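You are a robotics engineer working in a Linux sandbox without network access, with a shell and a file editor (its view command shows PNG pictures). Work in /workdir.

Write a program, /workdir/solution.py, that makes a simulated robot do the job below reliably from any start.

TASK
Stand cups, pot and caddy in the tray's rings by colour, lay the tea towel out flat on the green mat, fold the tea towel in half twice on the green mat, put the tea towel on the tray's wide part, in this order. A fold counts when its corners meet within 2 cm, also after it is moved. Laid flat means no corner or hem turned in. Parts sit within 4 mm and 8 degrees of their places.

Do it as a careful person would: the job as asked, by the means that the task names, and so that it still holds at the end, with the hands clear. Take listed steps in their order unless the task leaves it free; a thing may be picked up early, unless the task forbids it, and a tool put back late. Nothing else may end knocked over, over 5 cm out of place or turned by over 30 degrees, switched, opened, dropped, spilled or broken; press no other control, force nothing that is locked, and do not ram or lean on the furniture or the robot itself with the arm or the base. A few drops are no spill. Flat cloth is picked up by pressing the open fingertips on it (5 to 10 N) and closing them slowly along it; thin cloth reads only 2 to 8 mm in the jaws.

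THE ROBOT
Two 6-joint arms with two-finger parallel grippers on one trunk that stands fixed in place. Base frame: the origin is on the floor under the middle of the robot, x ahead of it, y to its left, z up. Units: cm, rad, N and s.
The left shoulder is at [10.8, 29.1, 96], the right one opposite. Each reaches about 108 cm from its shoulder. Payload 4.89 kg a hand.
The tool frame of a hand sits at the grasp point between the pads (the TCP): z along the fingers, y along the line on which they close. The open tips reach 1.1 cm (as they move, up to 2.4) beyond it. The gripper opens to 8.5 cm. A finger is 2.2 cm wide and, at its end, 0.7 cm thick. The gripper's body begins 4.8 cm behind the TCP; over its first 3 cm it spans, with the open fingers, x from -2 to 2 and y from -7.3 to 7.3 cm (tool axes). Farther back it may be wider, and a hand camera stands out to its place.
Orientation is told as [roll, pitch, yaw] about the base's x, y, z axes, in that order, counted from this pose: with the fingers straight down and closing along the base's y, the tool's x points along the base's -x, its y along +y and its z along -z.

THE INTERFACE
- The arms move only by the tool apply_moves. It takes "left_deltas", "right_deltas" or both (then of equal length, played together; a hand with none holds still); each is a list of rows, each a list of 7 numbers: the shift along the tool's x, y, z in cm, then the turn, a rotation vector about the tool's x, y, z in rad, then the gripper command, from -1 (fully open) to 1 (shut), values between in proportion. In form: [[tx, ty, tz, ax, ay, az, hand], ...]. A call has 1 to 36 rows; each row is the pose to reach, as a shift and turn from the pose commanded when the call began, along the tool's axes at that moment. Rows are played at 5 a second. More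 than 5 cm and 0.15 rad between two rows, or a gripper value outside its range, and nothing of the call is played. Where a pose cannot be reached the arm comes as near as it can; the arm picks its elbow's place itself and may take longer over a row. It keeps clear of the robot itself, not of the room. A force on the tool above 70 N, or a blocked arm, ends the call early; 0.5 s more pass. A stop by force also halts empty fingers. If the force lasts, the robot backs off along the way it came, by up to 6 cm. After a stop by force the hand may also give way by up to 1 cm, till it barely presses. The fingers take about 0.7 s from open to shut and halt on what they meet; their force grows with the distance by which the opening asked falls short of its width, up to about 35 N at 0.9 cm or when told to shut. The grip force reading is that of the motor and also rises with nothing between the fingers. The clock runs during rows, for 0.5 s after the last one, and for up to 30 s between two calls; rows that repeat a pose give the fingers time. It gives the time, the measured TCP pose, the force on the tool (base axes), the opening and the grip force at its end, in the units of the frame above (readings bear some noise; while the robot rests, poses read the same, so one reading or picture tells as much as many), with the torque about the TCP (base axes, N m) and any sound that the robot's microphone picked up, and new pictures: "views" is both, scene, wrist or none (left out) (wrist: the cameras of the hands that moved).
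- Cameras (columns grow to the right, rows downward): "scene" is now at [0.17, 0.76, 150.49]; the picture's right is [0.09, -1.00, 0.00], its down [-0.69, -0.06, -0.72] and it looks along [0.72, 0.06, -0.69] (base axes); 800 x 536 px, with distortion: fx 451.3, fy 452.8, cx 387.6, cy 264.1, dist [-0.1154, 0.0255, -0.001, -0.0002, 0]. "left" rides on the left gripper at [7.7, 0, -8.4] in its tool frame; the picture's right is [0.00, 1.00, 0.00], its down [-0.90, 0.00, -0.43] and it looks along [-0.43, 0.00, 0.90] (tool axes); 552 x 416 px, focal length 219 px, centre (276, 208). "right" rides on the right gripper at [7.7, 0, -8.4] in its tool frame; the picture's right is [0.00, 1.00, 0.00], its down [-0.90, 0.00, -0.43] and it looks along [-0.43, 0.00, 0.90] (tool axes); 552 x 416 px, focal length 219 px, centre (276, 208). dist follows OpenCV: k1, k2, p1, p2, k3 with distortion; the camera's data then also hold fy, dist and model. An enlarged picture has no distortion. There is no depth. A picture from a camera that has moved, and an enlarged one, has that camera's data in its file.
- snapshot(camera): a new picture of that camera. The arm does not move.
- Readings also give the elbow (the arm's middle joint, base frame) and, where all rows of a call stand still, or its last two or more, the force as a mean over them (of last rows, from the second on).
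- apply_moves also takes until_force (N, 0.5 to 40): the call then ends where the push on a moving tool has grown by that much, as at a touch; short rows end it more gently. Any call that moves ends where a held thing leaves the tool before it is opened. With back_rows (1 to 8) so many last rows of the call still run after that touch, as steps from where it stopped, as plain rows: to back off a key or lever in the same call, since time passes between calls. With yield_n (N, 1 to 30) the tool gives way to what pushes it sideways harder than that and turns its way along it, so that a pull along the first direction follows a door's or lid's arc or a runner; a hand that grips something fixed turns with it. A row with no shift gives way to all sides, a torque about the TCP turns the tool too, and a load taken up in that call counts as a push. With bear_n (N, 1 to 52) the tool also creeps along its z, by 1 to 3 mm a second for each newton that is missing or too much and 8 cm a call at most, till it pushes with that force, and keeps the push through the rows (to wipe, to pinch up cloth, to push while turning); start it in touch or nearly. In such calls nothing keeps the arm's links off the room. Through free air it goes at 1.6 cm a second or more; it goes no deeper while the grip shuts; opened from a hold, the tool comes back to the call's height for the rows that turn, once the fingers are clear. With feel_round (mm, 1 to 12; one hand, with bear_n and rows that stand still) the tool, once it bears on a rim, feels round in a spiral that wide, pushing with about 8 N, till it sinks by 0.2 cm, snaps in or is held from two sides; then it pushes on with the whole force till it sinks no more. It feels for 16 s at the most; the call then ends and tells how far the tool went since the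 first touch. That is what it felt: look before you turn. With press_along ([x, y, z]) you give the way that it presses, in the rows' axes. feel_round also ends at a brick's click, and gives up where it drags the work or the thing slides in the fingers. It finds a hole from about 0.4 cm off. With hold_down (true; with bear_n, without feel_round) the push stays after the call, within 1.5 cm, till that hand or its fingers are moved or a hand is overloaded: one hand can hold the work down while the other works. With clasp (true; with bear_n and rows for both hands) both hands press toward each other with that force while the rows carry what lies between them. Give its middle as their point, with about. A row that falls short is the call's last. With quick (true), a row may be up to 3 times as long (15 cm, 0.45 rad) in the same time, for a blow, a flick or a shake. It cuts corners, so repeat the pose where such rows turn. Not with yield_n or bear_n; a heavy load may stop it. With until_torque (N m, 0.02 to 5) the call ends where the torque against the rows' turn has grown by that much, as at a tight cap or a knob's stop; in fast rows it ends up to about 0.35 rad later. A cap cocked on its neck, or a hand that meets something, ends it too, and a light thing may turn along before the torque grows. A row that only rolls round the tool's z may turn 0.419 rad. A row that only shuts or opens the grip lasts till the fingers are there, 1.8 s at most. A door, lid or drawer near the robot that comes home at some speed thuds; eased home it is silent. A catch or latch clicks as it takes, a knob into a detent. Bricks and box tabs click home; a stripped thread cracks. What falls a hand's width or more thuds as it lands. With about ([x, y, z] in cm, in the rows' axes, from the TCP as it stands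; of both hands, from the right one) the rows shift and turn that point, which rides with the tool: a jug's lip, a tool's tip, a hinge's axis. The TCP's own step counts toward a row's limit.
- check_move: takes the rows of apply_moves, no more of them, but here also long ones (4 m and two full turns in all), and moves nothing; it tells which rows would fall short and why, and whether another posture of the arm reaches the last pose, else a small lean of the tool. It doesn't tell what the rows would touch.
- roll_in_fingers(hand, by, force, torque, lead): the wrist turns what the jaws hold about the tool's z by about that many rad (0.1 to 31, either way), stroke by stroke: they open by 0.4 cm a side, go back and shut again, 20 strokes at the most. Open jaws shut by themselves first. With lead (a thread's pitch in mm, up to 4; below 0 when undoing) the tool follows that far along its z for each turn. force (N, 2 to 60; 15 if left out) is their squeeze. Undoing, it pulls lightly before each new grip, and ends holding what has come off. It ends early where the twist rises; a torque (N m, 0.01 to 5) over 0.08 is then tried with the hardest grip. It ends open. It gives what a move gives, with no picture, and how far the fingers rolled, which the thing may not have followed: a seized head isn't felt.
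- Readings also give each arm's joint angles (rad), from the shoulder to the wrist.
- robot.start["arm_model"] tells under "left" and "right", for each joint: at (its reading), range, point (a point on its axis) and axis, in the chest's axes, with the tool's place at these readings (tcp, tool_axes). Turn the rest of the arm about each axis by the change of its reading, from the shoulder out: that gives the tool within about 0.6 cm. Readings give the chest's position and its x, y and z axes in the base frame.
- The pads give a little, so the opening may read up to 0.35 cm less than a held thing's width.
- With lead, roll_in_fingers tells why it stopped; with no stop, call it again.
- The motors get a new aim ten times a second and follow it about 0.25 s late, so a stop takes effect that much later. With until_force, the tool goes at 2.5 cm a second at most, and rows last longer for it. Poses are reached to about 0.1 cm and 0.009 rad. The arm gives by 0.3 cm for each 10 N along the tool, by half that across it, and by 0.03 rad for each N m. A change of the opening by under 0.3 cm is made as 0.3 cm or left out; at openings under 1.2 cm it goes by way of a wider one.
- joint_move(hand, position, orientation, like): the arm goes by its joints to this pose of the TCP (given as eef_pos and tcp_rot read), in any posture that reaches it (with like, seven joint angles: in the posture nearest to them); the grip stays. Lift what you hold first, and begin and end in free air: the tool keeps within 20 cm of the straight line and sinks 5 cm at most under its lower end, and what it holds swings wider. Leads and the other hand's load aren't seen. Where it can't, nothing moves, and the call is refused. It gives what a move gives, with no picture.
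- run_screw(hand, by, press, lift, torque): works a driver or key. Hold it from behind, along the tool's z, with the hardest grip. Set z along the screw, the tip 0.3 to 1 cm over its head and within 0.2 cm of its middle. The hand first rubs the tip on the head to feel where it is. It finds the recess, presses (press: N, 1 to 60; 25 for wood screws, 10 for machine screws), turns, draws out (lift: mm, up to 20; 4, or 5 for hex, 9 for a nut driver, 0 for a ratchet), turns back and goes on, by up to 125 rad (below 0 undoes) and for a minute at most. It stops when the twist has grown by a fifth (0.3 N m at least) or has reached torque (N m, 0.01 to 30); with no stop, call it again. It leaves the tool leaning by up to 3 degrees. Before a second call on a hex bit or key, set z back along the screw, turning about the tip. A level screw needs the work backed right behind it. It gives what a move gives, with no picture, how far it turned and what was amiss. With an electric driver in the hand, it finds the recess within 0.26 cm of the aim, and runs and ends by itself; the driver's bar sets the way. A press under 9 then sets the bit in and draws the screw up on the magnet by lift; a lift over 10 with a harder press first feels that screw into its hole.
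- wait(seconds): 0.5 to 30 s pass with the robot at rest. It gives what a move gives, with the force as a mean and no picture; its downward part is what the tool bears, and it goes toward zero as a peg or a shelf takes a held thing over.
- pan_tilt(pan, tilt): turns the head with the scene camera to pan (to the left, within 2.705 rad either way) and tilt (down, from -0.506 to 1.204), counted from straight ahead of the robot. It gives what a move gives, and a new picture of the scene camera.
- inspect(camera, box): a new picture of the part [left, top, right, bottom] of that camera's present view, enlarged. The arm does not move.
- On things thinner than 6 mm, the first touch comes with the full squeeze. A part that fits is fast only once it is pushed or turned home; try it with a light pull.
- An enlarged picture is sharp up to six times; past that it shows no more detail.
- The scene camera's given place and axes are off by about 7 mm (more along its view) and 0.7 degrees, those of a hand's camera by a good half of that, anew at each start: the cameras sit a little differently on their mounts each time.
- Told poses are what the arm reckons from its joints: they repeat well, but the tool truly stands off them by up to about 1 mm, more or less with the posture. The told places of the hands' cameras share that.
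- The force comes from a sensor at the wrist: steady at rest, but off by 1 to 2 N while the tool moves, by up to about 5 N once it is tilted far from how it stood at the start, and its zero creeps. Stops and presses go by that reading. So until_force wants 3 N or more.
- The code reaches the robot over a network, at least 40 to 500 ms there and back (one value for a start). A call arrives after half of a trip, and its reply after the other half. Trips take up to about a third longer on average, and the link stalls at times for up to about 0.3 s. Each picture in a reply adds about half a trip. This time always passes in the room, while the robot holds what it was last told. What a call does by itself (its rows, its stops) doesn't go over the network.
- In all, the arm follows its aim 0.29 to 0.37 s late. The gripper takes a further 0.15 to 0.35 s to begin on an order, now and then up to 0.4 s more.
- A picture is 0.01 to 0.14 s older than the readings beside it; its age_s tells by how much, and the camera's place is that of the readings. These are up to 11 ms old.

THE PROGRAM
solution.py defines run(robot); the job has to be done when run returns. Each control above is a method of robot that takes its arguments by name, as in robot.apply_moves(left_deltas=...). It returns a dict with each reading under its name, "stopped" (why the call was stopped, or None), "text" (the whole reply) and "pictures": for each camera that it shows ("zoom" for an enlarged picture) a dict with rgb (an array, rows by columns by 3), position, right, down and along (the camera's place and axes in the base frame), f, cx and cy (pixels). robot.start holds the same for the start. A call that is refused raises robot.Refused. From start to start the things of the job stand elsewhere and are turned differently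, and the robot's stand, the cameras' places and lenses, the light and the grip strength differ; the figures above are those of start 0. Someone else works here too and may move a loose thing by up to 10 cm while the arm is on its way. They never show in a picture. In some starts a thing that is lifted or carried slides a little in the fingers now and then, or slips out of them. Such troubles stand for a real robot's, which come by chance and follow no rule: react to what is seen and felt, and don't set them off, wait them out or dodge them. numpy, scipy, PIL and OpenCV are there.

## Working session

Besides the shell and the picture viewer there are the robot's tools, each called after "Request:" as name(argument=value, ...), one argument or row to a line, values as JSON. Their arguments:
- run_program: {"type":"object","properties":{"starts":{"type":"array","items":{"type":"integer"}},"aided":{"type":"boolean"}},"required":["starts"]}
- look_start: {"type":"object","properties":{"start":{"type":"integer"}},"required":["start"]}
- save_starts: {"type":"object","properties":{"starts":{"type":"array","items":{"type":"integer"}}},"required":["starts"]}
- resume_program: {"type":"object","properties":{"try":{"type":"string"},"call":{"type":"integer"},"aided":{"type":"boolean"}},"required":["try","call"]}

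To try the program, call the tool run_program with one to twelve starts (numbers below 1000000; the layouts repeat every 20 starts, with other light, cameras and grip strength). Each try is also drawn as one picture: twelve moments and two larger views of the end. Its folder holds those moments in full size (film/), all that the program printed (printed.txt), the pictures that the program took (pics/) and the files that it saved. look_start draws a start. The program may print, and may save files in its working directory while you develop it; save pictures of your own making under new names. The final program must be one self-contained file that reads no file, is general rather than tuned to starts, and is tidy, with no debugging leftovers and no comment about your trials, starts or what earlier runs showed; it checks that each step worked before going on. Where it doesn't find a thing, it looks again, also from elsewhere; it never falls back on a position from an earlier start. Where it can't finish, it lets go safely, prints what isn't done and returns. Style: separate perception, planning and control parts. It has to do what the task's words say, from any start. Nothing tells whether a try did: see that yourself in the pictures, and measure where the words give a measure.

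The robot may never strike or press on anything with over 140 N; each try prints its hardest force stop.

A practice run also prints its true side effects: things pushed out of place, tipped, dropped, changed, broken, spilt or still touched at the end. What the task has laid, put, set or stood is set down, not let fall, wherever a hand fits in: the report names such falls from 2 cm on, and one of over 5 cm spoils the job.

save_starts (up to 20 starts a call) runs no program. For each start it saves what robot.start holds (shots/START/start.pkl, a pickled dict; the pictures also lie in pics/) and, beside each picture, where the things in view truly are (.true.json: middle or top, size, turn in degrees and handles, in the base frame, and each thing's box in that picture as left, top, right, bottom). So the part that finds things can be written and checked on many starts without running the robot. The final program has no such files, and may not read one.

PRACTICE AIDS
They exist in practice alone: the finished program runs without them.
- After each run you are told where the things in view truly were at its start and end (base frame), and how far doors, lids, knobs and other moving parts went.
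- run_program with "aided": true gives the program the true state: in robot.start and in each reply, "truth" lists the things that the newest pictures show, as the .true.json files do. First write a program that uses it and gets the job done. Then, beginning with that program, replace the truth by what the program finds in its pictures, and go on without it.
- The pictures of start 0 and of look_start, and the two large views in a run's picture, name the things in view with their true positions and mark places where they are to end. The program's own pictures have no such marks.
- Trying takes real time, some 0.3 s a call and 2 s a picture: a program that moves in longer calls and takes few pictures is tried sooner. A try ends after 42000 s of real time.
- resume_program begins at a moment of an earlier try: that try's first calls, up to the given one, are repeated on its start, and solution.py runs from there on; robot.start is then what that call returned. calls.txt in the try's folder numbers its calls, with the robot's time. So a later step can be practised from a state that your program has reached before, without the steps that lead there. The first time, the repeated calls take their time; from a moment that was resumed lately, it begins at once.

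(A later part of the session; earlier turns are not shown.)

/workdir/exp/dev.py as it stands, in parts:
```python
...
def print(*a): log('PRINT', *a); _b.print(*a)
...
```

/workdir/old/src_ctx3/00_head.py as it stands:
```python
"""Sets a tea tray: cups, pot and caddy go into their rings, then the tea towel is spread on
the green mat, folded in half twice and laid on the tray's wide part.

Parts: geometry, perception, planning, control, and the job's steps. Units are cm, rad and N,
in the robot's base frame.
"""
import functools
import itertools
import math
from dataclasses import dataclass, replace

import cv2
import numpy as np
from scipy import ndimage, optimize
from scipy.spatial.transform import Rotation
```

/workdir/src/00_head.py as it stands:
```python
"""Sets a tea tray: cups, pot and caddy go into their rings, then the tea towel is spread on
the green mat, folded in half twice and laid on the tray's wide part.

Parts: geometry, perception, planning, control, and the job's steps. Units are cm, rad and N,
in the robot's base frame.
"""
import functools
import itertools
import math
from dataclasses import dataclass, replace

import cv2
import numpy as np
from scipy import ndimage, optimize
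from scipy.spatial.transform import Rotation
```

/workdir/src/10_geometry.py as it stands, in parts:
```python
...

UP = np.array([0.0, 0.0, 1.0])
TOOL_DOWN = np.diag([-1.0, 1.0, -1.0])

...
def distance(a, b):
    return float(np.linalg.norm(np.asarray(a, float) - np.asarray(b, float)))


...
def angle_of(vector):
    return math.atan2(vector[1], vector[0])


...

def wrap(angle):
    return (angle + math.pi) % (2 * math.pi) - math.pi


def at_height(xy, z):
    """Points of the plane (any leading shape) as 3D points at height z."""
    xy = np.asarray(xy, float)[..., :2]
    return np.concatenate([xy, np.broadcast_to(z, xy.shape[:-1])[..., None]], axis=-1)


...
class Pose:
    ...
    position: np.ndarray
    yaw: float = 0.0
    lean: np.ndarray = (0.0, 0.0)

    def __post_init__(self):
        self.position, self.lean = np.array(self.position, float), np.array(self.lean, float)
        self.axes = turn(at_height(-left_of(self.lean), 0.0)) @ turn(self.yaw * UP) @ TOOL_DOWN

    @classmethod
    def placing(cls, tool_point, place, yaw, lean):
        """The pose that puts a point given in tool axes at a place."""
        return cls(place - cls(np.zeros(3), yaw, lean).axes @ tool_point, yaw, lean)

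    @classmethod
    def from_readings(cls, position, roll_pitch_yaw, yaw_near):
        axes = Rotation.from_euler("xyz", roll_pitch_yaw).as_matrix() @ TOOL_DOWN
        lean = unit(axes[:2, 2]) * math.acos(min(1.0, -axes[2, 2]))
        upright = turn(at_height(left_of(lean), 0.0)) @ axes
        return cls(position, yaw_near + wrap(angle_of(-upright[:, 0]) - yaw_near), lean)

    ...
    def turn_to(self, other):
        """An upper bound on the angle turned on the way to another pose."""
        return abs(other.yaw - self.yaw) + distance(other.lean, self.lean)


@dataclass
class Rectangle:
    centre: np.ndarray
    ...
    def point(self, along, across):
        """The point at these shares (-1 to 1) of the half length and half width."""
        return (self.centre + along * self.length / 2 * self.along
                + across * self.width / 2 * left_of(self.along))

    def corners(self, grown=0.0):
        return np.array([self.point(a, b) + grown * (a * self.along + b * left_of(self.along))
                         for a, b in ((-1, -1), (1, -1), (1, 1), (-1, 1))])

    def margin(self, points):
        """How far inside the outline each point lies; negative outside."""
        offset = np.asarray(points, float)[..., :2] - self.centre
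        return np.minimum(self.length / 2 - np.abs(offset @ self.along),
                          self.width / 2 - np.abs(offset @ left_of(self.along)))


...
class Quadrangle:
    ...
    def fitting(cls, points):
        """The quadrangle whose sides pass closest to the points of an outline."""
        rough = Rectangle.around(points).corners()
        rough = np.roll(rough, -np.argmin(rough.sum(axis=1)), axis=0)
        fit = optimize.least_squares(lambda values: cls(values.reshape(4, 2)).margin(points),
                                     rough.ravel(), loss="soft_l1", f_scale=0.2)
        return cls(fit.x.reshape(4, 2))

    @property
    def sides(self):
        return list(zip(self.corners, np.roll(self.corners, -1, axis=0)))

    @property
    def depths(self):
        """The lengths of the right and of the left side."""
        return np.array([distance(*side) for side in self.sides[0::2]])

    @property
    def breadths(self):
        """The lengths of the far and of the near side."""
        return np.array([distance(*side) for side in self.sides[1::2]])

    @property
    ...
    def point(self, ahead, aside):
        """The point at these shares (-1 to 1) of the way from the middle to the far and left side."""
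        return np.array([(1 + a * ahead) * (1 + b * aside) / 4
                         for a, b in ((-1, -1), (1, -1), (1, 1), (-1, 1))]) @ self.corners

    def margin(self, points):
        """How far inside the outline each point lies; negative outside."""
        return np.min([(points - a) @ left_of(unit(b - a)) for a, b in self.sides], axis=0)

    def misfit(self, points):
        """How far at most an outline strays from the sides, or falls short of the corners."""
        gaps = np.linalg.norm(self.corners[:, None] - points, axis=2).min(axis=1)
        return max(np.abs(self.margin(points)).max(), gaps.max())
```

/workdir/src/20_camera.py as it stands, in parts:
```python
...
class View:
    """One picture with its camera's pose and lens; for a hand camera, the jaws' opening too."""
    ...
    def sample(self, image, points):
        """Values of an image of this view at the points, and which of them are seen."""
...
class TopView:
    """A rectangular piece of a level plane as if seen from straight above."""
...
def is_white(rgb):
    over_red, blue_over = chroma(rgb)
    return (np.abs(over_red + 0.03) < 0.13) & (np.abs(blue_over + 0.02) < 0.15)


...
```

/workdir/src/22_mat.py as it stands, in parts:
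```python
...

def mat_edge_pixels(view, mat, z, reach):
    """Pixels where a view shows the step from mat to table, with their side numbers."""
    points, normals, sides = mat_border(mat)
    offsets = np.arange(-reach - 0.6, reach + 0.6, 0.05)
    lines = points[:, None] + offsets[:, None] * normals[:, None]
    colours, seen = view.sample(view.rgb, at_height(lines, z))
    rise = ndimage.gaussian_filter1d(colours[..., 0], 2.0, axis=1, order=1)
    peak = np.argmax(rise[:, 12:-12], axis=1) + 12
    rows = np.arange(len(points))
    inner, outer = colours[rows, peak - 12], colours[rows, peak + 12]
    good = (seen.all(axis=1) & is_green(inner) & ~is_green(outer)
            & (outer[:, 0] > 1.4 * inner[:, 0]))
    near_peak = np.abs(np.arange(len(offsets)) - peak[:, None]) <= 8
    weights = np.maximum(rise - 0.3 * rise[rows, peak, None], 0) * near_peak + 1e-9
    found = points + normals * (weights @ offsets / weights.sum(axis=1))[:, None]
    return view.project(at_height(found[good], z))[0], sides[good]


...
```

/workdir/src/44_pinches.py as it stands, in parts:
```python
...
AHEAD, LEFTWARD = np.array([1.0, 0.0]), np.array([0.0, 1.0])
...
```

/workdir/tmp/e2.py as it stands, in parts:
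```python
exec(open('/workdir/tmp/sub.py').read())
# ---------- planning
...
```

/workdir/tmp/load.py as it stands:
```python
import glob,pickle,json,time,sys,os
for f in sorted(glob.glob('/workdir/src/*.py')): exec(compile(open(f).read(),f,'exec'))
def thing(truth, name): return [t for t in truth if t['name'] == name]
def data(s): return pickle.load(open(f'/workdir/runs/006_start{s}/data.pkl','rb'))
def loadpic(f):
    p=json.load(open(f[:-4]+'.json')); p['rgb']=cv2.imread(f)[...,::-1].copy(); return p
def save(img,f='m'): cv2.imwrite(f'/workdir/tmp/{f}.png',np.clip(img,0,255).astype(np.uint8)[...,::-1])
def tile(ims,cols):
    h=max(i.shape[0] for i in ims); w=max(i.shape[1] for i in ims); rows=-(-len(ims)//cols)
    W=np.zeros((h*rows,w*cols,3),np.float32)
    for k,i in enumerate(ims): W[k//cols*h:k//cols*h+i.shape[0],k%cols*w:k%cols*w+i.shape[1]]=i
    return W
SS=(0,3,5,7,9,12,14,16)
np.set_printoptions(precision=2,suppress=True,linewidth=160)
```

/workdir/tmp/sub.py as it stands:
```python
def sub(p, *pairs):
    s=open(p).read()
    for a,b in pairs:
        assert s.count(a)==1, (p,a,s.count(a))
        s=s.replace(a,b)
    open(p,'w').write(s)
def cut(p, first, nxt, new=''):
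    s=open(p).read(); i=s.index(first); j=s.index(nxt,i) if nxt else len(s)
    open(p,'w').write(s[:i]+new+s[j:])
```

```bash
cd /workdir; cat tmp/dry.py; cat tmp/lay.py; cat tmp/v2.sh tmp/st.sh tmp/lg.sh; ls runs | tr '\n' ' '; ls runs/026_start23/pics | head -30
```

```text
exec(open('/workdir/tmp/load.py').read())
class Ref(Exception): pass
class Fake:
    Refused=Ref
    def __init__(s,start):
        s.start=start; s.r=dict(start); s.t=0; s.n=0; s.arms={h:Arm(start,h) for h in HANDS}
        s.p={h:Pose.from_readings(start[h+'_eef_pos'],start[h+'_tcp_rot'],0) for h in HANDS}; s.maxlean=0; s.gap=99; s.unreach=0; s.low=99
    def apply_moves(s,**kw):
        s.n+=1; tr={}
        for h in HANDS:
            rows=kw.get(h+'_deltas')
            if rows is None: continue
            assert 1<=len(rows)<=36, len(rows)
            b=s.p[h]; last=b; tr[h]=[]
            if kw.get('until_force')==3.0: rows=rows[:max(1,len(rows)//3)]
            for r in rows:
                pos=b.position+b.axes@r[:3]; ax=b.axes@turn(r[3:6]); assert -1<=r[6]<=1
                assert distance(pos,last.position)<5.0, ('step',distance(pos,last.position))
                assert Rotation.from_matrix(last.axes.T@ax).magnitude()<0.15, 'turn'
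                last=Pose.from_readings(pos,Rotation.from_matrix(ax@TOOL_DOWN).as_euler('xyz'),last.yaw); tr[h].append(last)
                s.maxlean=max(s.maxlean,np.linalg.norm(last.lean)); s.unreach+=not s.arms[h].reaches(last,0.5)
                if not s.arms[h].reaches(last,0.5) and len(sys.argv)>1: print('unreach',h,last.position,last.yaw,last.lean,[f.name for f in traceback.extract_stack()[1:-3]])
                c,rad=hand_shape((1-r[6])/2*8.5); s.low=min(s.low,(last.place_of(c)[:,2]-rad).min()-72)
            s.p[h]=last; n=len(rows)
            s.r[h+'_eef_pos']=list(last.position); s.r[h+'_tcp_rot']=list(Rotation.from_matrix(last.axes@TOOL_DOWN).as_euler('xyz'))
            s.r[h+'_width']=max(0.45,(1-rows[-1][6])/2*8.5); s.r[h+'_joint angles']=[0]*6+[last.yaw/s.arms[h].turns_yaw[6]]
        c,rad=hand_shape(3.0)
        for i in range(n):
            a,b=[(tr[h][i] if h in tr else s.p[h]).place_of(c) for h in HANDS]
            s.gap=min(s.gap,(np.linalg.norm(a[:,None]-b,axis=2)-rad[:,None]-rad).min())
        s.t+=n*0.2+0.8; s.r['stopped']='force' if kw.get('until_force')==3.0 else None; return dict(s.r)
    def report(s,tag):
        o=f"{tag}: t{s.t:.0f} lean{s.maxlean:.2f} gap{s.gap:.0f} low{s.low:.1f}"+(f" UNREACH{s.unreach}" if s.unreach else ''); s.t=0;s.maxlean=0;s.gap=99;s.unreach=0;s.low=99; return o
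class FV:
    rgb=None; flip=False
    def __init__(s,rect,ground=(60,130,70)): s.rect=rect; s.g=np.float32(ground)
    def sample(s,im,pts):
        m=s.rect.margin(pts); v=((pts[...,:2]-s.rect.centre)@(s.rect.along if s.flip else left_of(s.rect.along))+14.7)%STRIPE_PITCH<STRIPE_WIDTH
        c=np.where(v[...,None],np.float32([50,80,170]),np.float32([220,220,220])); a=np.clip(m/0.2+.5,0,1)[...,None]
        return np.float32(a*c+(1-a)*s.g), np.ones(m.shape,bool)
NOW=[None]
_lam=look_at_mat
Rig.look=lambda self,cam,fr=None: FV(NOW[0])
sight_tray=lambda *a: None
import traceback
for L in (map(int,sys.argv[1:]) if len(sys.argv)>1 else range(20)):
    st=pickle.load(open(f'/workdir/shots/{L}/start.pkl','rb')); T={t['name']:t for f in glob.glob(f'/workdir/shots/{L}/pics/*scene*.true.json') for t in json.load(open(f))['things']}
    mat=[t for n,t in T.items() if 'mat' in n][0]; tr=T['tea tray']
    table=Table(72.0,Rectangle(np.array(mat['top'][:2]),LEFTWARD,54,52)); tray=Tray(np.array(tr['centre'][:2]),math.radians(tr['yaw']),72.0)
    ts=TeaSet(tray,[CUP,CUP,POT,CADDY],[],np.zeros((0,2))); ts.things=[Thing(k,tray.seat(i)) for i,k in enumerate(ts.kinds)]
    f=Fake(st); rig=Rig(f); out=[]
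    try:
        rig.park(HANDS); f.report('')
        tw=T['tea towel']; spot=np.array(tw['own_corners'])[:,:2]; spot=spot[np.argmax(spot[:,1])]
        p,_=plan_pinch(rig.arms['left'],spot,-LEFTWARD,72,3.5,TRAIL['left']); take_cloth(rig,{'left':p},table.clear_z); draw_out(rig,table,'left',p); out.append(f.report('fetch'))
        NOW[0]=Rectangle(np.array([table.near_x+15,table.mat.centre[1]]),unit([.35,1]),48,12)
        w=open_further(rig,table,look_at_mat(rig,table),Misses(),[]); out.append(f.report(f'spread{w}'))
        NOW[0]=Rectangle(flat_middle(table),LEFTWARD,43.5,29); tv=look_at_mat(rig,table); ts_=[t for t in tv.tips() if t.place[0]>flat_middle(table)[0]]; tv.tips=lambda: ts_
        w=open_further(rig,table,tv,Misses(),[]); out.append(f.report(f'spread{w}'))
        NOW[0]=Rectangle(np.array([table.near_x+14.5,table.mat.centre[1]]),LEFTWARD,43.5,25)
        slide_into_place(rig,table,look_at_mat(rig,table),AHEAD,6.5); out.append(f.report('slide'))
        NOW[0]=Rectangle(np.array([table.near_x+23.5,table.mat.centre[1]]),LEFTWARD,43.3,29.4)
        flat=flat_outline(look_at_mat(rig,table),table,.9); f.report('')
        for sg in (1,-1): slide_cloth(rig,plan_squaring(rig.arms,Quadrangle(flat.corners+sg*np.array([[0,0],[0,1],[0,1],[0,0]])),72),table.clear_z,.25)
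        out.append(f.report('sq'))
        yy=min(FOLD_Y,table.left_y-6)-10; NOW[0]=Rectangle(np.array([table.near_x+17,yy]),AHEAD,29.4,21.75); FV.flip=True
        half=fold_first(rig,table,flat); out.append(f.report('f1'))
        FV.flip=False; NOW[0]=Rectangle(np.array([table.near_x+10,yy]),LEFTWARD,21.75,14.5)
        pk=fold_second(rig,table,half); out.append(f.report('f2'))
        tow_onto_tray(rig,table,ts,pk.quadrangle); out.append(f.report('tow'))
        look_at_wide_part(rig,tray); free_hands(rig,table); withdraw(rig); out.append(f.report('end'))
    except Exception as e:
        out.append(repr(e)+' '+' '.join(f.name for f in traceback.extract_tb(e.__traceback__)))
    print(L,table.mat.centre,*out,sep=' | ')
exec(open('/workdir/tmp/load.py').read())
for L in range(20):
    T={}
    for f in glob.glob(f'/workdir/shots/{L}/pics/*.true.json'):
        for t in json.load(open(f))['things']: T[t['name']]=t
    mat=[t for n,t in T.items() if 'mat' in n][0]; tr=T['tea tray']
    tray=Tray(np.array(tr['centre'][:2]),math.radians(tr['yaw']),72.0); way=way_into(tray); g=tray.wide_part.centre-28.5*way
    nx=mat['top'][0]-26; ly=mat['top'][1]+27
    print(L,'mat',mat['top'][:2],'xe',nx-3,'ly',round(ly,1),'wide',tray.wide_part.centre,'way',round(math.degrees(angle_of(way))),'yaw',tr['yaw'],'goal',g,'d',round(distance(g,(6,42))), 'from',np.array([nx+9.3,ly-12.3]))
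    if L==0: print({n:(t.get('centre') or t.get('top'),t.get('size')) for n,t in T.items()})
#!/bin/bash
# v2.sh RUN N [COLS] [W]: log and montage of the last N pictures
cd /workdir; tmp/lg.sh $1 1 400 260 | grep -v " pic " | grep -v "^SNAP .* r \[" ; python3 tmp/mont.py ${3:-4} ${4:-400} $(ls runs/$1/pics/*.png | tail -$2)
#!/bin/bash
# st.sh RUN: towel-stage summary
python3 - "$@" <<'P'
import sys,re
L=open(f'/workdir/runs/{sys.argv[1]}/log.txt').read().split('\n'); on=False; real=0; act=''
for l in L:
    m=re.match(r'\s*\d+ real +(\d+)',l)
    if m: real=int(m[1])
    if 'VARIANT' in l: print(l)
    if 'STAGE fold_onto_tray' in l: on=True
    if not on: continue
    m=re.match(r'STAGE (fetch|spread|slide|fold_f|fold_s|tow|free)',l)
    if m: act+=m[1]+' '
    if '> plan_lift' in l: act+='lift '
    if '> plan_squaring' in l: act+='square '
    m=re.search(r'> plan_spread .*array\(\[ ?(-?1)',l)
    if m: act+='way'+m[1]+' '
    m=re.search(r'> pull_taut ([\d.]+)',l)
    if m: act+='span%.1f '%float(m[1])
    if l.startswith('PRINT'): act+='!'+l.split(': ',1)[-1][:38]+'! '
    m=re.search(r'> look_at_\w+ (top\d+) area (\d+) (.*)SPREAD(.*)',l)
    if m:
        a=int(m[2]); det=re.sub(r'(\.\d)\d',r'\1',m[3]) if a>1000 or 'fold' in act or 'tow' in act else ''
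        print(real,act,m[1],a,re.sub(' +',' ',det+(m[4] if 'fold' in act or 'tow' in act or a>1240 else ''))); act=''
P
#!/bin/bash
# lg.sh RUN FROM TO [WIDTH]: compact log
sed -n "$2,$3p" /workdir/runs/$1/log.txt | sed -e 's/np.float64(\([^)]*\))/\1/g; s/array(\(\[[^]]*\]\))/\1/g; s/\([0-9]\.[0-9][0-9]\)[0-9]\+/\1/g; s/ real / /; s/, /,/g; s/  */ /g; s/stopped in row/STOP/; s/ g[0-9.-]*//g' | cut -c1-${4:-260}
002_start0 003_start0 003_start1 003_start2 003_start3 003_start4 003_start5 003_start6 003_start7 004_start0 004_start1 004_start2 004_start5 005_start0 006_start0 006_start12 006_start14 006_start16 006_start3 006_start5 006_start7 006_start9 007_start0 007_start14 007_start2 007_start3 008_start1 008_start14 008_start4 008_start5 009_start1 010_start1 011_start1 012_start1 013_start1 014_start1 015_start1 016_start1 017_start1 018_start1 019_start1 020_start0 020_start1 020_start12 020_start15 021_start0 021_start1 021_start12 021_start17 021_start22 021_start24 022_start21 022_start22 022_start23 022_start24 022_start25 022_start26 022_start28 022_start29 022_start30 022_start32 022_start35 022_start37 023_start21 023_start22 023_start24 023_start26 023_start29 023_start35 023_start40 023_start47 023_start51 023_start53 023_start56 023_start59 024_start22 025_start24 026_start22 026_start23 026_start24 026_start26 026_start29 026_start32 026_start35 026_start37 026_start47 026_start51 026_start53 026_start56 027_start37 028_start37 029_start37 030_start37 031_start37 000_left.json
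000_left.png
000_right.json
000_right.png
000_scene.json
000_scene.png
002_right.json
002_right.png
005_scene.json
005_scene.png
013_right.json
013_right.png
014_left.json
014_left.png
016_right.json
016_right.png
017_left.json
017_left.png
020_right.json
020_right.png
021_left.json
021_left.png
023_right.json
023_right.png
024_left.json
024_left.png
027_zoom.json
027_zoom.png
029_zoom.json
029_zoom.png
```

```bash
cd /workdir; cp -r src tmp/src_ctx11
cat > tmp/e1.py <<'E'
exec(open('/workdir/tmp/sub.py').read())
S='/workdir/src/'
sub(S+'00_head.py', ("from dataclasses import dataclass, replace", "from dataclasses import dataclass"))
sub(S+'10_geometry.py',
('''    @classmethod
    def from_readings(cls, position, roll_pitch_yaw, yaw_near):
        axes = Rotation.from_euler("xyz", roll_pitch_yaw).as_matrix() @ TOOL_DOWN
        lean =''', '''    @classmethod
    def from_axes(cls, position, axes, yaw_near):
        lean ='''),
('''        return abs(other.yaw - self.yaw) + distance(other.lean, self.lean)
''', '''        return abs(other.yaw - self.yaw) + distance(other.lean, self.lean)

    def gap_to(self, other):
        return distance(self.position, other.position) + 5.0 * self.turn_to(other)
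'''),
('''def wrap(angle):
    return (angle + math.pi) % (2 * math.pi) - math.pi
''','''def wrap(angle):
    return (angle + math.pi) % (2 * math.pi) - math.pi


def turn_between(first, second):
    return wrap(angle_of(second) - angle_of(first))
'''),
('''UP = np.array([0.0, 0.0, 1.0])
''','''AHEAD, LEFTWARD, UP = np.array([1.0, 0.0]), np.array([0.0, 1.0]), np.array([0.0, 0.0, 1.0])
'''),
('''    @property
    def skew(self):''','''    @property
    def bearing(self):
        """The direction from the right side's middle to the left side's."""
        return angle_of(self.point(0, 1) - self.point(0, -1))

    @property
    def skew(self):'''),
('''
    def misfit(self, points):
        """How far at most an outline strays from the sides, or falls short of the corners."""
        gaps = np.linalg.norm(self.corners[:, None] - points, axis=2).min(axis=1)
        return max(np.abs(self.margin(points)).max(), gaps.max())
''','''
    def misfit(self, points):
        """How far at most an outline strays from the sides, away from the corners."""
        away = np.linalg.norm(points[:, None] - self.corners, axis=2).min(axis=1) > 6.0
        return np.abs(self.margin(points[away])).max(initial=0.0)
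'''))
sub(S+'22_mat.py', ('''def mat_edge_pixels(''', '''def table_edge_x(views, mat, z):
    """Where the white table top ends before the mat, or None; from views from above the table."""
    offsets, ends = np.arange(0.8, 15.0, 0.05), []
    lanes = np.array([mat.point(along, 1) for along in np.linspace(-0.9, 0.9, 30)])
    lines = lanes[:, None] - offsets[:, None] * AHEAD
    for view in views:
        colours, seen = view.sample(view.rgb, at_height(lines, z))
        for line, on_top, shown in zip(lines, is_white(colours) & seen, seen):
            end = np.argmin(on_top)
            if end > 0 and shown[end] and view.position[0] > line[end, 0]:
                ends.append(line[end, 0])
    return float(np.median(ends)) if len(ends) > 10 else None


def mat_edge_pixels('''))
E
python3 tmp/e1.py; cat > tmp/t_edge.py <<'E'
exec(open('/workdir/tmp/load.py').read())
for d in sorted(glob.glob('/workdir/runs/026_start*')):
    try: st=pickle.load(open(d+'/state.pkl','rb'))
    except Exception as e: print(d,'no state'); continue
    mat=Rectangle(**st['mat']); fs=sorted(glob.glob(d+'/pics/0[12]*_right.png'))[:4]
    vs=[View(loadpic(f),st['mounts']['right'],st['whites']['right'],8.5) for f in fs]
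    nx=mat.centre[0]-26
    r=[table_edge_x([v],mat,st['z']) for v in vs]+[table_edge_x(vs,mat,st['z'])]
    print(d[-7:],round(nx,2),[x and round(x,2) for x in r],[round(v.position[0]-nx,1) for v in vs])
E
python3 tmp/t_edge.py
```

```text
start22 57.98 [52.88, None, 53.35, 54.46, 53.62] [np.float64(14.9), np.float64(-0.4), np.float64(5.7), np.float64(13.9)]
start23 53.01 [49.74, None, 47.88, 49.8, 49.66] [np.float64(13.6), np.float64(-1.7), np.float64(4.2), np.float64(12.2)]
start24 62.89 [53.25, None, None, None, 58.06] [np.float64(13.2), np.float64(-2.8), np.float64(3.2), np.float64(11.6)]
start26 57.81 [51.9, None, 53.95, 54.3, 53.95] [np.float64(13.9), np.float64(-1.5), np.float64(4.2), np.float64(12.8)]
/workdir/runs/026_start29 no state
start32 57.88 [52.9, None, 54.35, 54.41, 54.33] [np.float64(12.9), np.float64(-2.0), np.float64(3.9), np.float64(12.2)]
start35 58.05 [51.68, None, 54.43, 54.68, 54.12] [np.float64(13.9), np.float64(-0.4), np.float64(5.3), np.float64(13.5)]
start37 57.95 [48.59, None, None, None, 51.62] [np.float64(13.0), np.float64(-2.2), np.float64(3.8), np.float64(12.3)]
start47 57.96 [47.89, None, 51.42, 54.31, 53.09] [np.float64(13.0), np.float64(-2.7), np.float64(3.4), np.float64(11.7)]
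start51 53.1 [46.93, None, None, None, 47.2] [np.float64(12.4), np.float64(-2.3), np.float64(3.5), np.float64(12.1)]
start53 57.96 [51.91, None, None, 50.21, 52.41] [np.float64(14.3), np.float64(-0.3), np.float64(5.5), np.float64(13.5)]
start56 53.13 [45.54, None, 47.55, None, 48.96] [np.float64(14.0), np.float64(-1.1), np.float64(4.8), np.float64(13.1)]
```

```bash
cd /workdir; cat > tmp/t_edge2.py <<'E'
exec(open('/workdir/tmp/load.py').read())
ims=[]
for d in sorted(glob.glob('/workdir/runs/026_start*')):
    try: st=pickle.load(open(d+'/state.pkl','rb'))
    except Exception as e: continue
    mat=Rectangle(**st['mat']); fs=sorted(glob.glob(d+'/pics/0[12]*_right.png'))[:4]
    vs=[View(loadpic(f),st['mounts']['right'],st['whites']['right'],8.5) for f in fs]
    nx=mat.centre[0]-26; cy=mat.centre[1]
    for v in (vs[0],vs[2],vs[3]):
        t=TopView(v,(nx-12,cy-26),(nx+3,cy+26),st['z'],0.15); im=(t.rgb*t.seen[...,None]).copy(); im[60,:20]=(255,0,0); ims.append(np.pad(im[::-1,::-1],((2,2),(2,2),(0,0))))
save(tile(ims,3))
E
python3 tmp/t_edge2.py
```

```text
(no output)
```

View /workdir/tmp/m.png

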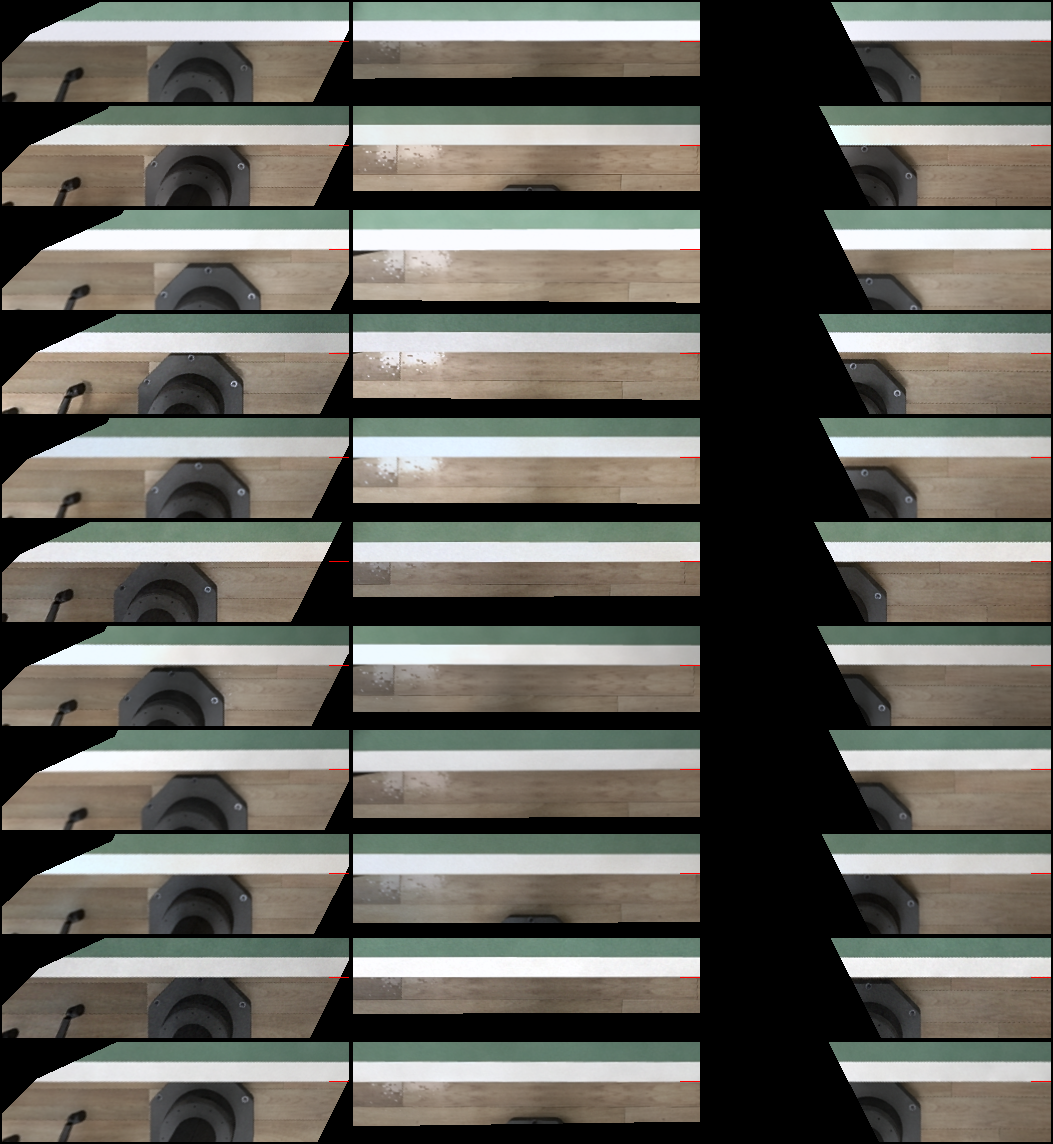

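```bash
cd /workdir; cat > tmp/e2.py <<'E'
exec(open('/workdir/tmp/sub.py').read())
S='/workdir/src/'
cut(S+'22_mat.py','def table_edge_x(','def mat_edge_pixels(','''def table_edge_x(views, mat, z):
    """Where the bright table top ends before the mat, or None; from views from above the table."""
    offsets, ends = np.arange(0.8, 10.0, 0.05), []
    lanes = np.array([mat.point(along, 1) for along in np.linspace(-0.9, 0.9, 30)])
    lines = lanes[:, None] - offsets[:, None] * AHEAD
    for view in views:
        colours, seen = view.sample(view.rgb, at_height(lines, z))
        darker = (colours[..., 2] < 0.8 * colours[:, :1, 2]) | ~seen
        for line, end, shown in zip(lines, np.argmax(darker, axis=1), seen):
            if end > 0 and shown[end] and view.position[0] > line[end, 0]:
                ends.append(line[end, 0])
    return float(np.median(ends)) if len(ends) > 10 else None


''')
E
python3 tmp/e2.py; python3 tmp/t_edge.py | cut -c1-70
```

```text
start22 57.98 [55.1, 55.11, 55.13, 55.16, 55.12] [np.float64(14.9), np
start23 53.01 [50.1, 50.06, 50.07, 50.06, 50.08] [np.float64(13.6), np
start24 62.89 [59.88, 59.89, 59.82, 59.93, 59.87] [np.float64(13.2), n
start26 57.81 [54.96, 54.97, 54.98, 54.94, 54.96] [np.float64(13.9), n
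/workdir/runs/026_start29 no state
start32 57.88 [54.94, 54.93, 54.94, 54.97, 54.94] [np.float64(12.9), n
start35 58.05 [55.0, 55.01, 54.98, 55.03, 55.0] [np.float64(13.9), np.
start37 57.95 [55.06, 55.07, 55.1, 55.05, 55.07] [np.float64(13.0), np
start47 57.96 [54.87, 54.8, 54.86, 54.88, 54.87] [np.float64(13.0), np
start51 53.1 [50.04, 50.01, 50.0, 50.06, 50.02] [np.float64(12.4), np.
start53 57.96 [55.01, 55.01, 55.06, 55.01, 55.01] [np.float64(14.3), n
start56 53.13 [50.11, 50.09, 50.08, 50.12, 50.1] [np.float64(14.0), np
```

```bash
cd /workdir; for d in runs/026_start*; do grep -B3 "^HALF" $d/log.txt | grep -E "look_at_mat|HALF" | sed 's/.*area//; s/SPREAD.*//' | paste - - | sed "s|^|${d: -2} |"; done | cut -c1-220; python3 - <<'E'
import pickle
st=pickle.load(open('/workdir/shots/0/start.pkl','rb')); print(st['arm_model']['right']['range'])
E
python3 tmp/lay.py | cut -c1-170 | grep -v "^{"
```

```text
22  660 [ 75.13 -17.19] d[30.01 29.78] b[21.85 21.79] skew 0.2 dir 91 mf 0.5 	HALF [[89.9, -28.2, 73.0], [61.1, -27.6, 73.8], [60.1, -28.0, 72.1], [89.7, -27.9, 72.1]]
22  662 [ 75.4  -17.33] d[30.11 29.71] b[21.91 21.9 ] skew 0.2 dir 90 mf 0.9 	HALF [[90.2, -27.8, 72.6], [61.7, -27.8, 73.0], [60.7, -28.3, 72.3], [89.6, -28.2, 72.5]]
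23  656 [ 70.28 -17.4 ] d[29.59 29.76] b[21.73 21.89] skew 0.1 dir 90 mf 0.3 	HALF [[55.5, -28.4, 72.2], [81.6, -25.7, 72.2], [84.9, -27.9, 72.8], [55.4, -27.9, 72.1]]
23  660 [ 70.19 -17.45] d[29.9  29.39] b[22.07 21.96] skew 0.3 dir 90 mf 0.6 	HALF [[84.9, -27.7, 72.2], [58.4, -25.2, 72.2], [55.5, -28.0, 72.1], [84.6, -28.1, 73.3]]
23  652 [ 70.19 -17.41] d[29.98 29.5 ] b[21.58 21.83] skew 0.1 dir 90 mf 0.7 	HALF [[84.6, -27.3, 73.5], [56.9, -26.7, 74.4], [55.3, -27.9, 72.1], [84.6, -27.7, 72.4]]
24  653 [ 80.02 -17.92] d[29.6  29.93] b[21.68 21.72] skew 0.5 dir 89 mf 0.3 	HALF [[94.8, -29.0, 72.2], [65.7, -27.8, 73.3], [65.3, -28.2, 72.1], [94.9, -28.6, 72.1]]
26  660 [ 75.06 -17.4 ] d[29.92 29.85] b[21.79 21.88] skew 0.3 dir 91 mf 0.4 	HALF [[90.0, -28.1, 72.2], [61.1, -27.7, 73.8], [60.2, -28.0, 72.1], [89.7, -27.6, 72.1]]
26  663 [ 75.32 -17.39] d[29.92 29.89] b[21.9  21.93] skew 0.0 dir 91 mf 0.5 	HALF [[89.9, -27.9, 72.2], [60.9, -28.2, 72.3], [60.3, -28.0, 72.1], [89.8, -27.5, 72.1]]
26  665 [ 75.2  -17.44] d[29.86 30.12] b[21.8 22. ] skew 0.2 dir 90 mf 0.4 	HALF [[89.8, -28.0, 72.5], [60.7, -28.0, 72.5], [60.2, -28.1, 72.1], [89.6, -27.5, 72.3]]
32  668 [ 75.24 -17.21] d[29.96 30.05] b[22.   21.97] skew 0.2 dir 90 mf 0.5 	HALF [[60.5, -28.2, 72.2], [89.7, -27.9, 72.3], [90.0, -27.7, 72.3], [60.6, -27.8, 72.1]]
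32  661 [ 75.27 -17.38] d[29.7  29.84] b[21.81 22.1 ] skew 0.1 dir 90 mf 0.5 	HALF [[60.8, -28.3, 72.3], [90.0, -28.1, 72.1], [90.2, -27.9, 72.1], [60.8, -28.0, 72.1]]
32  659 [ 75.14 -17.37] d[29.67 29.69] b[21.87 21.99] skew 0.1 dir 91 mf 0.4 	HALF [[88.1, -26.9, 72.3], [61.3, -28.2, 72.4], [60.5, -28.4, 72.4], [90.0, -27.8, 72.5]]
35  661 [ 75.64 -17.19] d[29.76 30.02] b[21.99 21.69] skew 0.2 dir 90 mf 0.3 	HALF [[60.9, -28.3, 72.5], [90.2, -28.0, 72.2], [90.7, -27.8, 72.1], [61.1, -28.1, 72.2]]
35  662 [ 75.35 -17.25] d[29.98 29.65] b[22.09 21.84] skew 0.1 dir 90 mf 0.6 	HALF [[90.2, -28.0, 72.2], [61.3, -28.2, 73.1], [60.5, -28.3, 72.2], [90.1, -27.8, 72.1]]
35  662 [ 75.41 -17.36] d[30.31 29.69] b[21.85 21.78] skew 0.4 dir 90 mf 0.4 	HALF [[90.3, -28.0, 72.2], [61.9, -27.9, 74.0], [60.4, -28.3, 72.5], [90.0, -27.4, 72.2]]
37  661 [ 75.3  -17.01] d[29.64 29.98] b[21.8  21.94] skew 0.2 dir 90 mf 0.3 	HALF [[60.7, -28.0, 72.2], [89.6, -28.1, 72.3], [90.2, -27.9, 72.3], [60.4, -27.6, 72.1]]
37  661 [ 75.3  -17.18] d[29.83 29.87] b[21.83 21.91] skew 0.2 dir 90 mf 0.5 	HALF [[60.4, -28.1, 72.3], [89.8, -27.7, 72.2], [89.7, -27.7, 73.4], [61.0, -27.8, 73.9]]
37  663 [ 75.25 -17.16] d[30.04 29.77] b[22.   21.94] skew 0.6 dir 91 mf 0.5 	HALF [[89.8, -27.9, 72.9], [61.1, -27.9, 73.0], [60.2, -28.1, 72.1], [89.3, -26.8, 72.8]]
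37  669 [ 75.15 -17.19] d[30.22 29.94] b[21.92 22.05] skew 0.3 dir 89 mf 0.6 	HALF [[60.0, -27.8, 72.5], [89.4, -27.8, 72.1], [89.8, -28.1, 72.4], [60.7, -28.1, 72.7]]
47  668 [ 75.37 -17.34] d[29.94 29.94] b[22.16 22.  ] skew 0.1 dir 91 mf 0.4 	HALF [[90.3, -26.1, 73.7], [62.6, -26.9, 72.4], [60.8, -28.2, 72.1], [89.8, -28.0, 74.0]]
47  664 [ 75.28 -17.39] d[29.9  29.88] b[22.03 21.91] skew 0.0 dir 91 mf 1.0 	HALF [[60.7, -28.0, 72.1], [90.1, -27.5, 72.1], [90.1, -28.0, 72.5], [61.7, -27.6, 73.8]]
47  662 [ 75.3  -17.39] d[29.49 29.94] b[22.02 22.02] skew 0.5 dir 92 mf 0.6 	HALF [[89.7, -27.9, 73.9], [61.5, -27.8, 73.6], [61.0, -28.0, 72.9], [89.9, -26.9, 72.1]]
51  660 [ 70.46 -17.35] d[29.83 29.84] b[21.81 21.91] skew 0.1 dir 90 mf 0.4 	HALF [[55.7, -28.1, 72.2], [83.0, -26.7, 72.2], [85.4, -27.9, 72.1], [55.8, -27.7, 72.1]]
51  658 [ 70.49 -17.43] d[29.84 29.65] b[21.74 21.99] skew 0.2 dir 90 mf 0.4 	HALF [[55.8, -28.2, 72.3], [84.3, -27.9, 72.2], [85.5, -27.7, 72.1], [56.0, -27.7, 72.1]]
53  663 [ 75.4  -17.52] d[29.78 29.97] b[21.9  21.97] skew 0.2 dir 90 mf 0.4 	HALF [[60.6, -28.2, 72.2], [89.9, -28.2, 72.2], [90.2, -28.0, 72.2], [60.6, -27.9, 72.1]]
53  665 [ 75.29 -17.44] d[30.12 29.77] b[21.98 21.96] skew 0.1 dir 91 mf 0.9 	HALF [[90.2, -27.9, 72.2], [61.1, -27.5, 73.8], [60.4, -27.9, 72.1], [89.9, -27.6, 72.1]]
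53  659 [ 75.33 -17.58] d[29.68 29.97] b[21.9  21.87] skew 0.2 dir 91 mf 0.7 	HALF [[90.1, -28.2, 72.1], [61.4, -27.7, 73.7], [59.6, -26.3, 72.1], [87.9, -26.7, 72.8]]
53  666 [ 75.42 -17.39] d[30.02 29.97] b[21.86 22.  ] skew 0.2 dir 90 mf 0.5 	HALF [[90.5, -27.7, 72.7], [62.2, -26.5, 72.6], [60.5, -28.3, 72.6], [88.9, -27.4, 74.2]]
56  660 [ 70.51 -17.46] d[29.85 29.73] b[21.77 22.02] skew 0.2 dir 91 mf 0.5 	HALF [[55.7, -28.2, 72.2], [84.5, -28.2, 72.4], [85.4, -28.2, 72.5], [55.6, -27.8, 72.1]]
[[-2.96706, 2.96706], [-1.65806, 1.95477], [0.0, 0.0], [0.03491, 2.86234], [-1.15192, 4.76475], [-2.96706, 2.96706], [-3.05433, 3.05433]]
0 mat [89.0, -15.2] xe 60.0 ly 11.8 wide [95.   33.89] way 0 yaw -90.0 goal [66.5  33.89] d 61 from [72.3 -0.5]
1 mat [79.0, -15.2] xe 50.0 ly 11.8 wide [92.81 35.34] way 89 yaw -1.0 goal [92.32  6.84] d 93 from [62.3 -0.5]
2 mat [84.0, -15.2] xe 55.0 ly 11.8 wide [98.31 36.64] way 89 yaw -1.0 goal [97.82  8.14] d 98 from [67.3 -0.5]
3 mat [79.0, -15.2] xe 50.0 ly 11.8 wide [90.37 40.81] way 2 yaw 92.0 goal [61.89 39.82] d 56 from [62.3 -0.5]
4 mat [89.0, -15.2] xe 60.0 ly 11.8 wide [96.82 39.57] way 9 yaw 99.0 goal [68.67 35.11] d 63 from [72.3 -0.5]
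5 mat [84.0, -20.2] xe 55.0 ly 6.8 wide [96.79 31.85] way 97 yaw 7.0 goal [100.26   3.57] d 102 from [67.3 -5.5]
6 mat [84.0, -20.2] xe 55.0 ly 6.8 wide [96.11 31.16] way 91 yaw 1.0 goal [96.61  2.67] d 99 from [67.3 -5.5]
7 mat [84.0, -20.2] xe 55.0 ly 6.8 wide [98.81 31.09] way 93 yaw 3.0 goal [100.3    2.63] d 102 from [67.3 -5.5]
8 mat [84.0, -15.2] xe 55.0 ly 11.8 wide [98.71 36.37] way 88 yaw -2.0 goal [97.72  7.89] d 98 from [67.3 -0.5]
9 mat [84.0, -10.2] xe 55.0 ly 16.8 wide [97.71 41.29] way 93 yaw 3.0 goal [99.2  12.83] d 98 from [67.3  4.5]
10 mat [84.0, -10.2] xe 55.0 ly 16.8 wide [94.61 41.04] way 89 yaw -1.0 goal [94.12 12.54] d 93 from [67.3  4.5]
11 mat [79.0, -15.2] xe 50.0 ly 11.8 wide [95.71 37.56] way 94 yaw 4.0 goal [97.69  9.13] d 97 from [62.3 -0.5]
12 mat [84.0, -15.2] xe 55.0 ly 11.8 wide [88.41 34.71] way 96 yaw -174.0 goal [91.38  6.37] d 93 from [67.3 -0.5]
13 mat [84.0, -15.2] xe 55.0 ly 11.8 wide [95.91 35.11] way 87 yaw -3.0 goal [94.42  6.64] d 95 from [67.3 -0.5]
14 mat [84.0, -20.2] xe 55.0 ly 6.8 wide [93.72 33.38] way 98 yaw -172.0 goal [97.69  5.16] d 99 from [67.3 -5.5]
15 mat [84.0, -25.2] xe 55.0 ly 1.8 wide [95.31 26.59] way 93 yaw 3.0 goal [96.8  -1.87] d 101 from [ 67.3 -10.5]
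16 mat [79.0, -15.2] xe 50.0 ly 11.8 wide [92.85 39.76] way -10 yaw 80.0 goal [64.78 44.71] d 59 from [62.3 -0.5]
17 mat [84.0, -25.2] xe 55.0 ly 1.8 wide [95.67 20.69] way -2 yaw -92.0 goal [67.19 21.68] d 64 from [ 67.3 -10.5]
18 mat [84.0, -20.2] xe 55.0 ly 6.8 wide [99.11 30.66] way 91 yaw 1.0 goal [99.61  2.17] d 102 from [67.3 -5.5]
19 mat [79.0, -15.2] xe 50.0 ly 11.8 wide [91.61 36.56] way 94 yaw 4.0 goal [93.59  8.13] d 94 from [62.3 -0.5]
```

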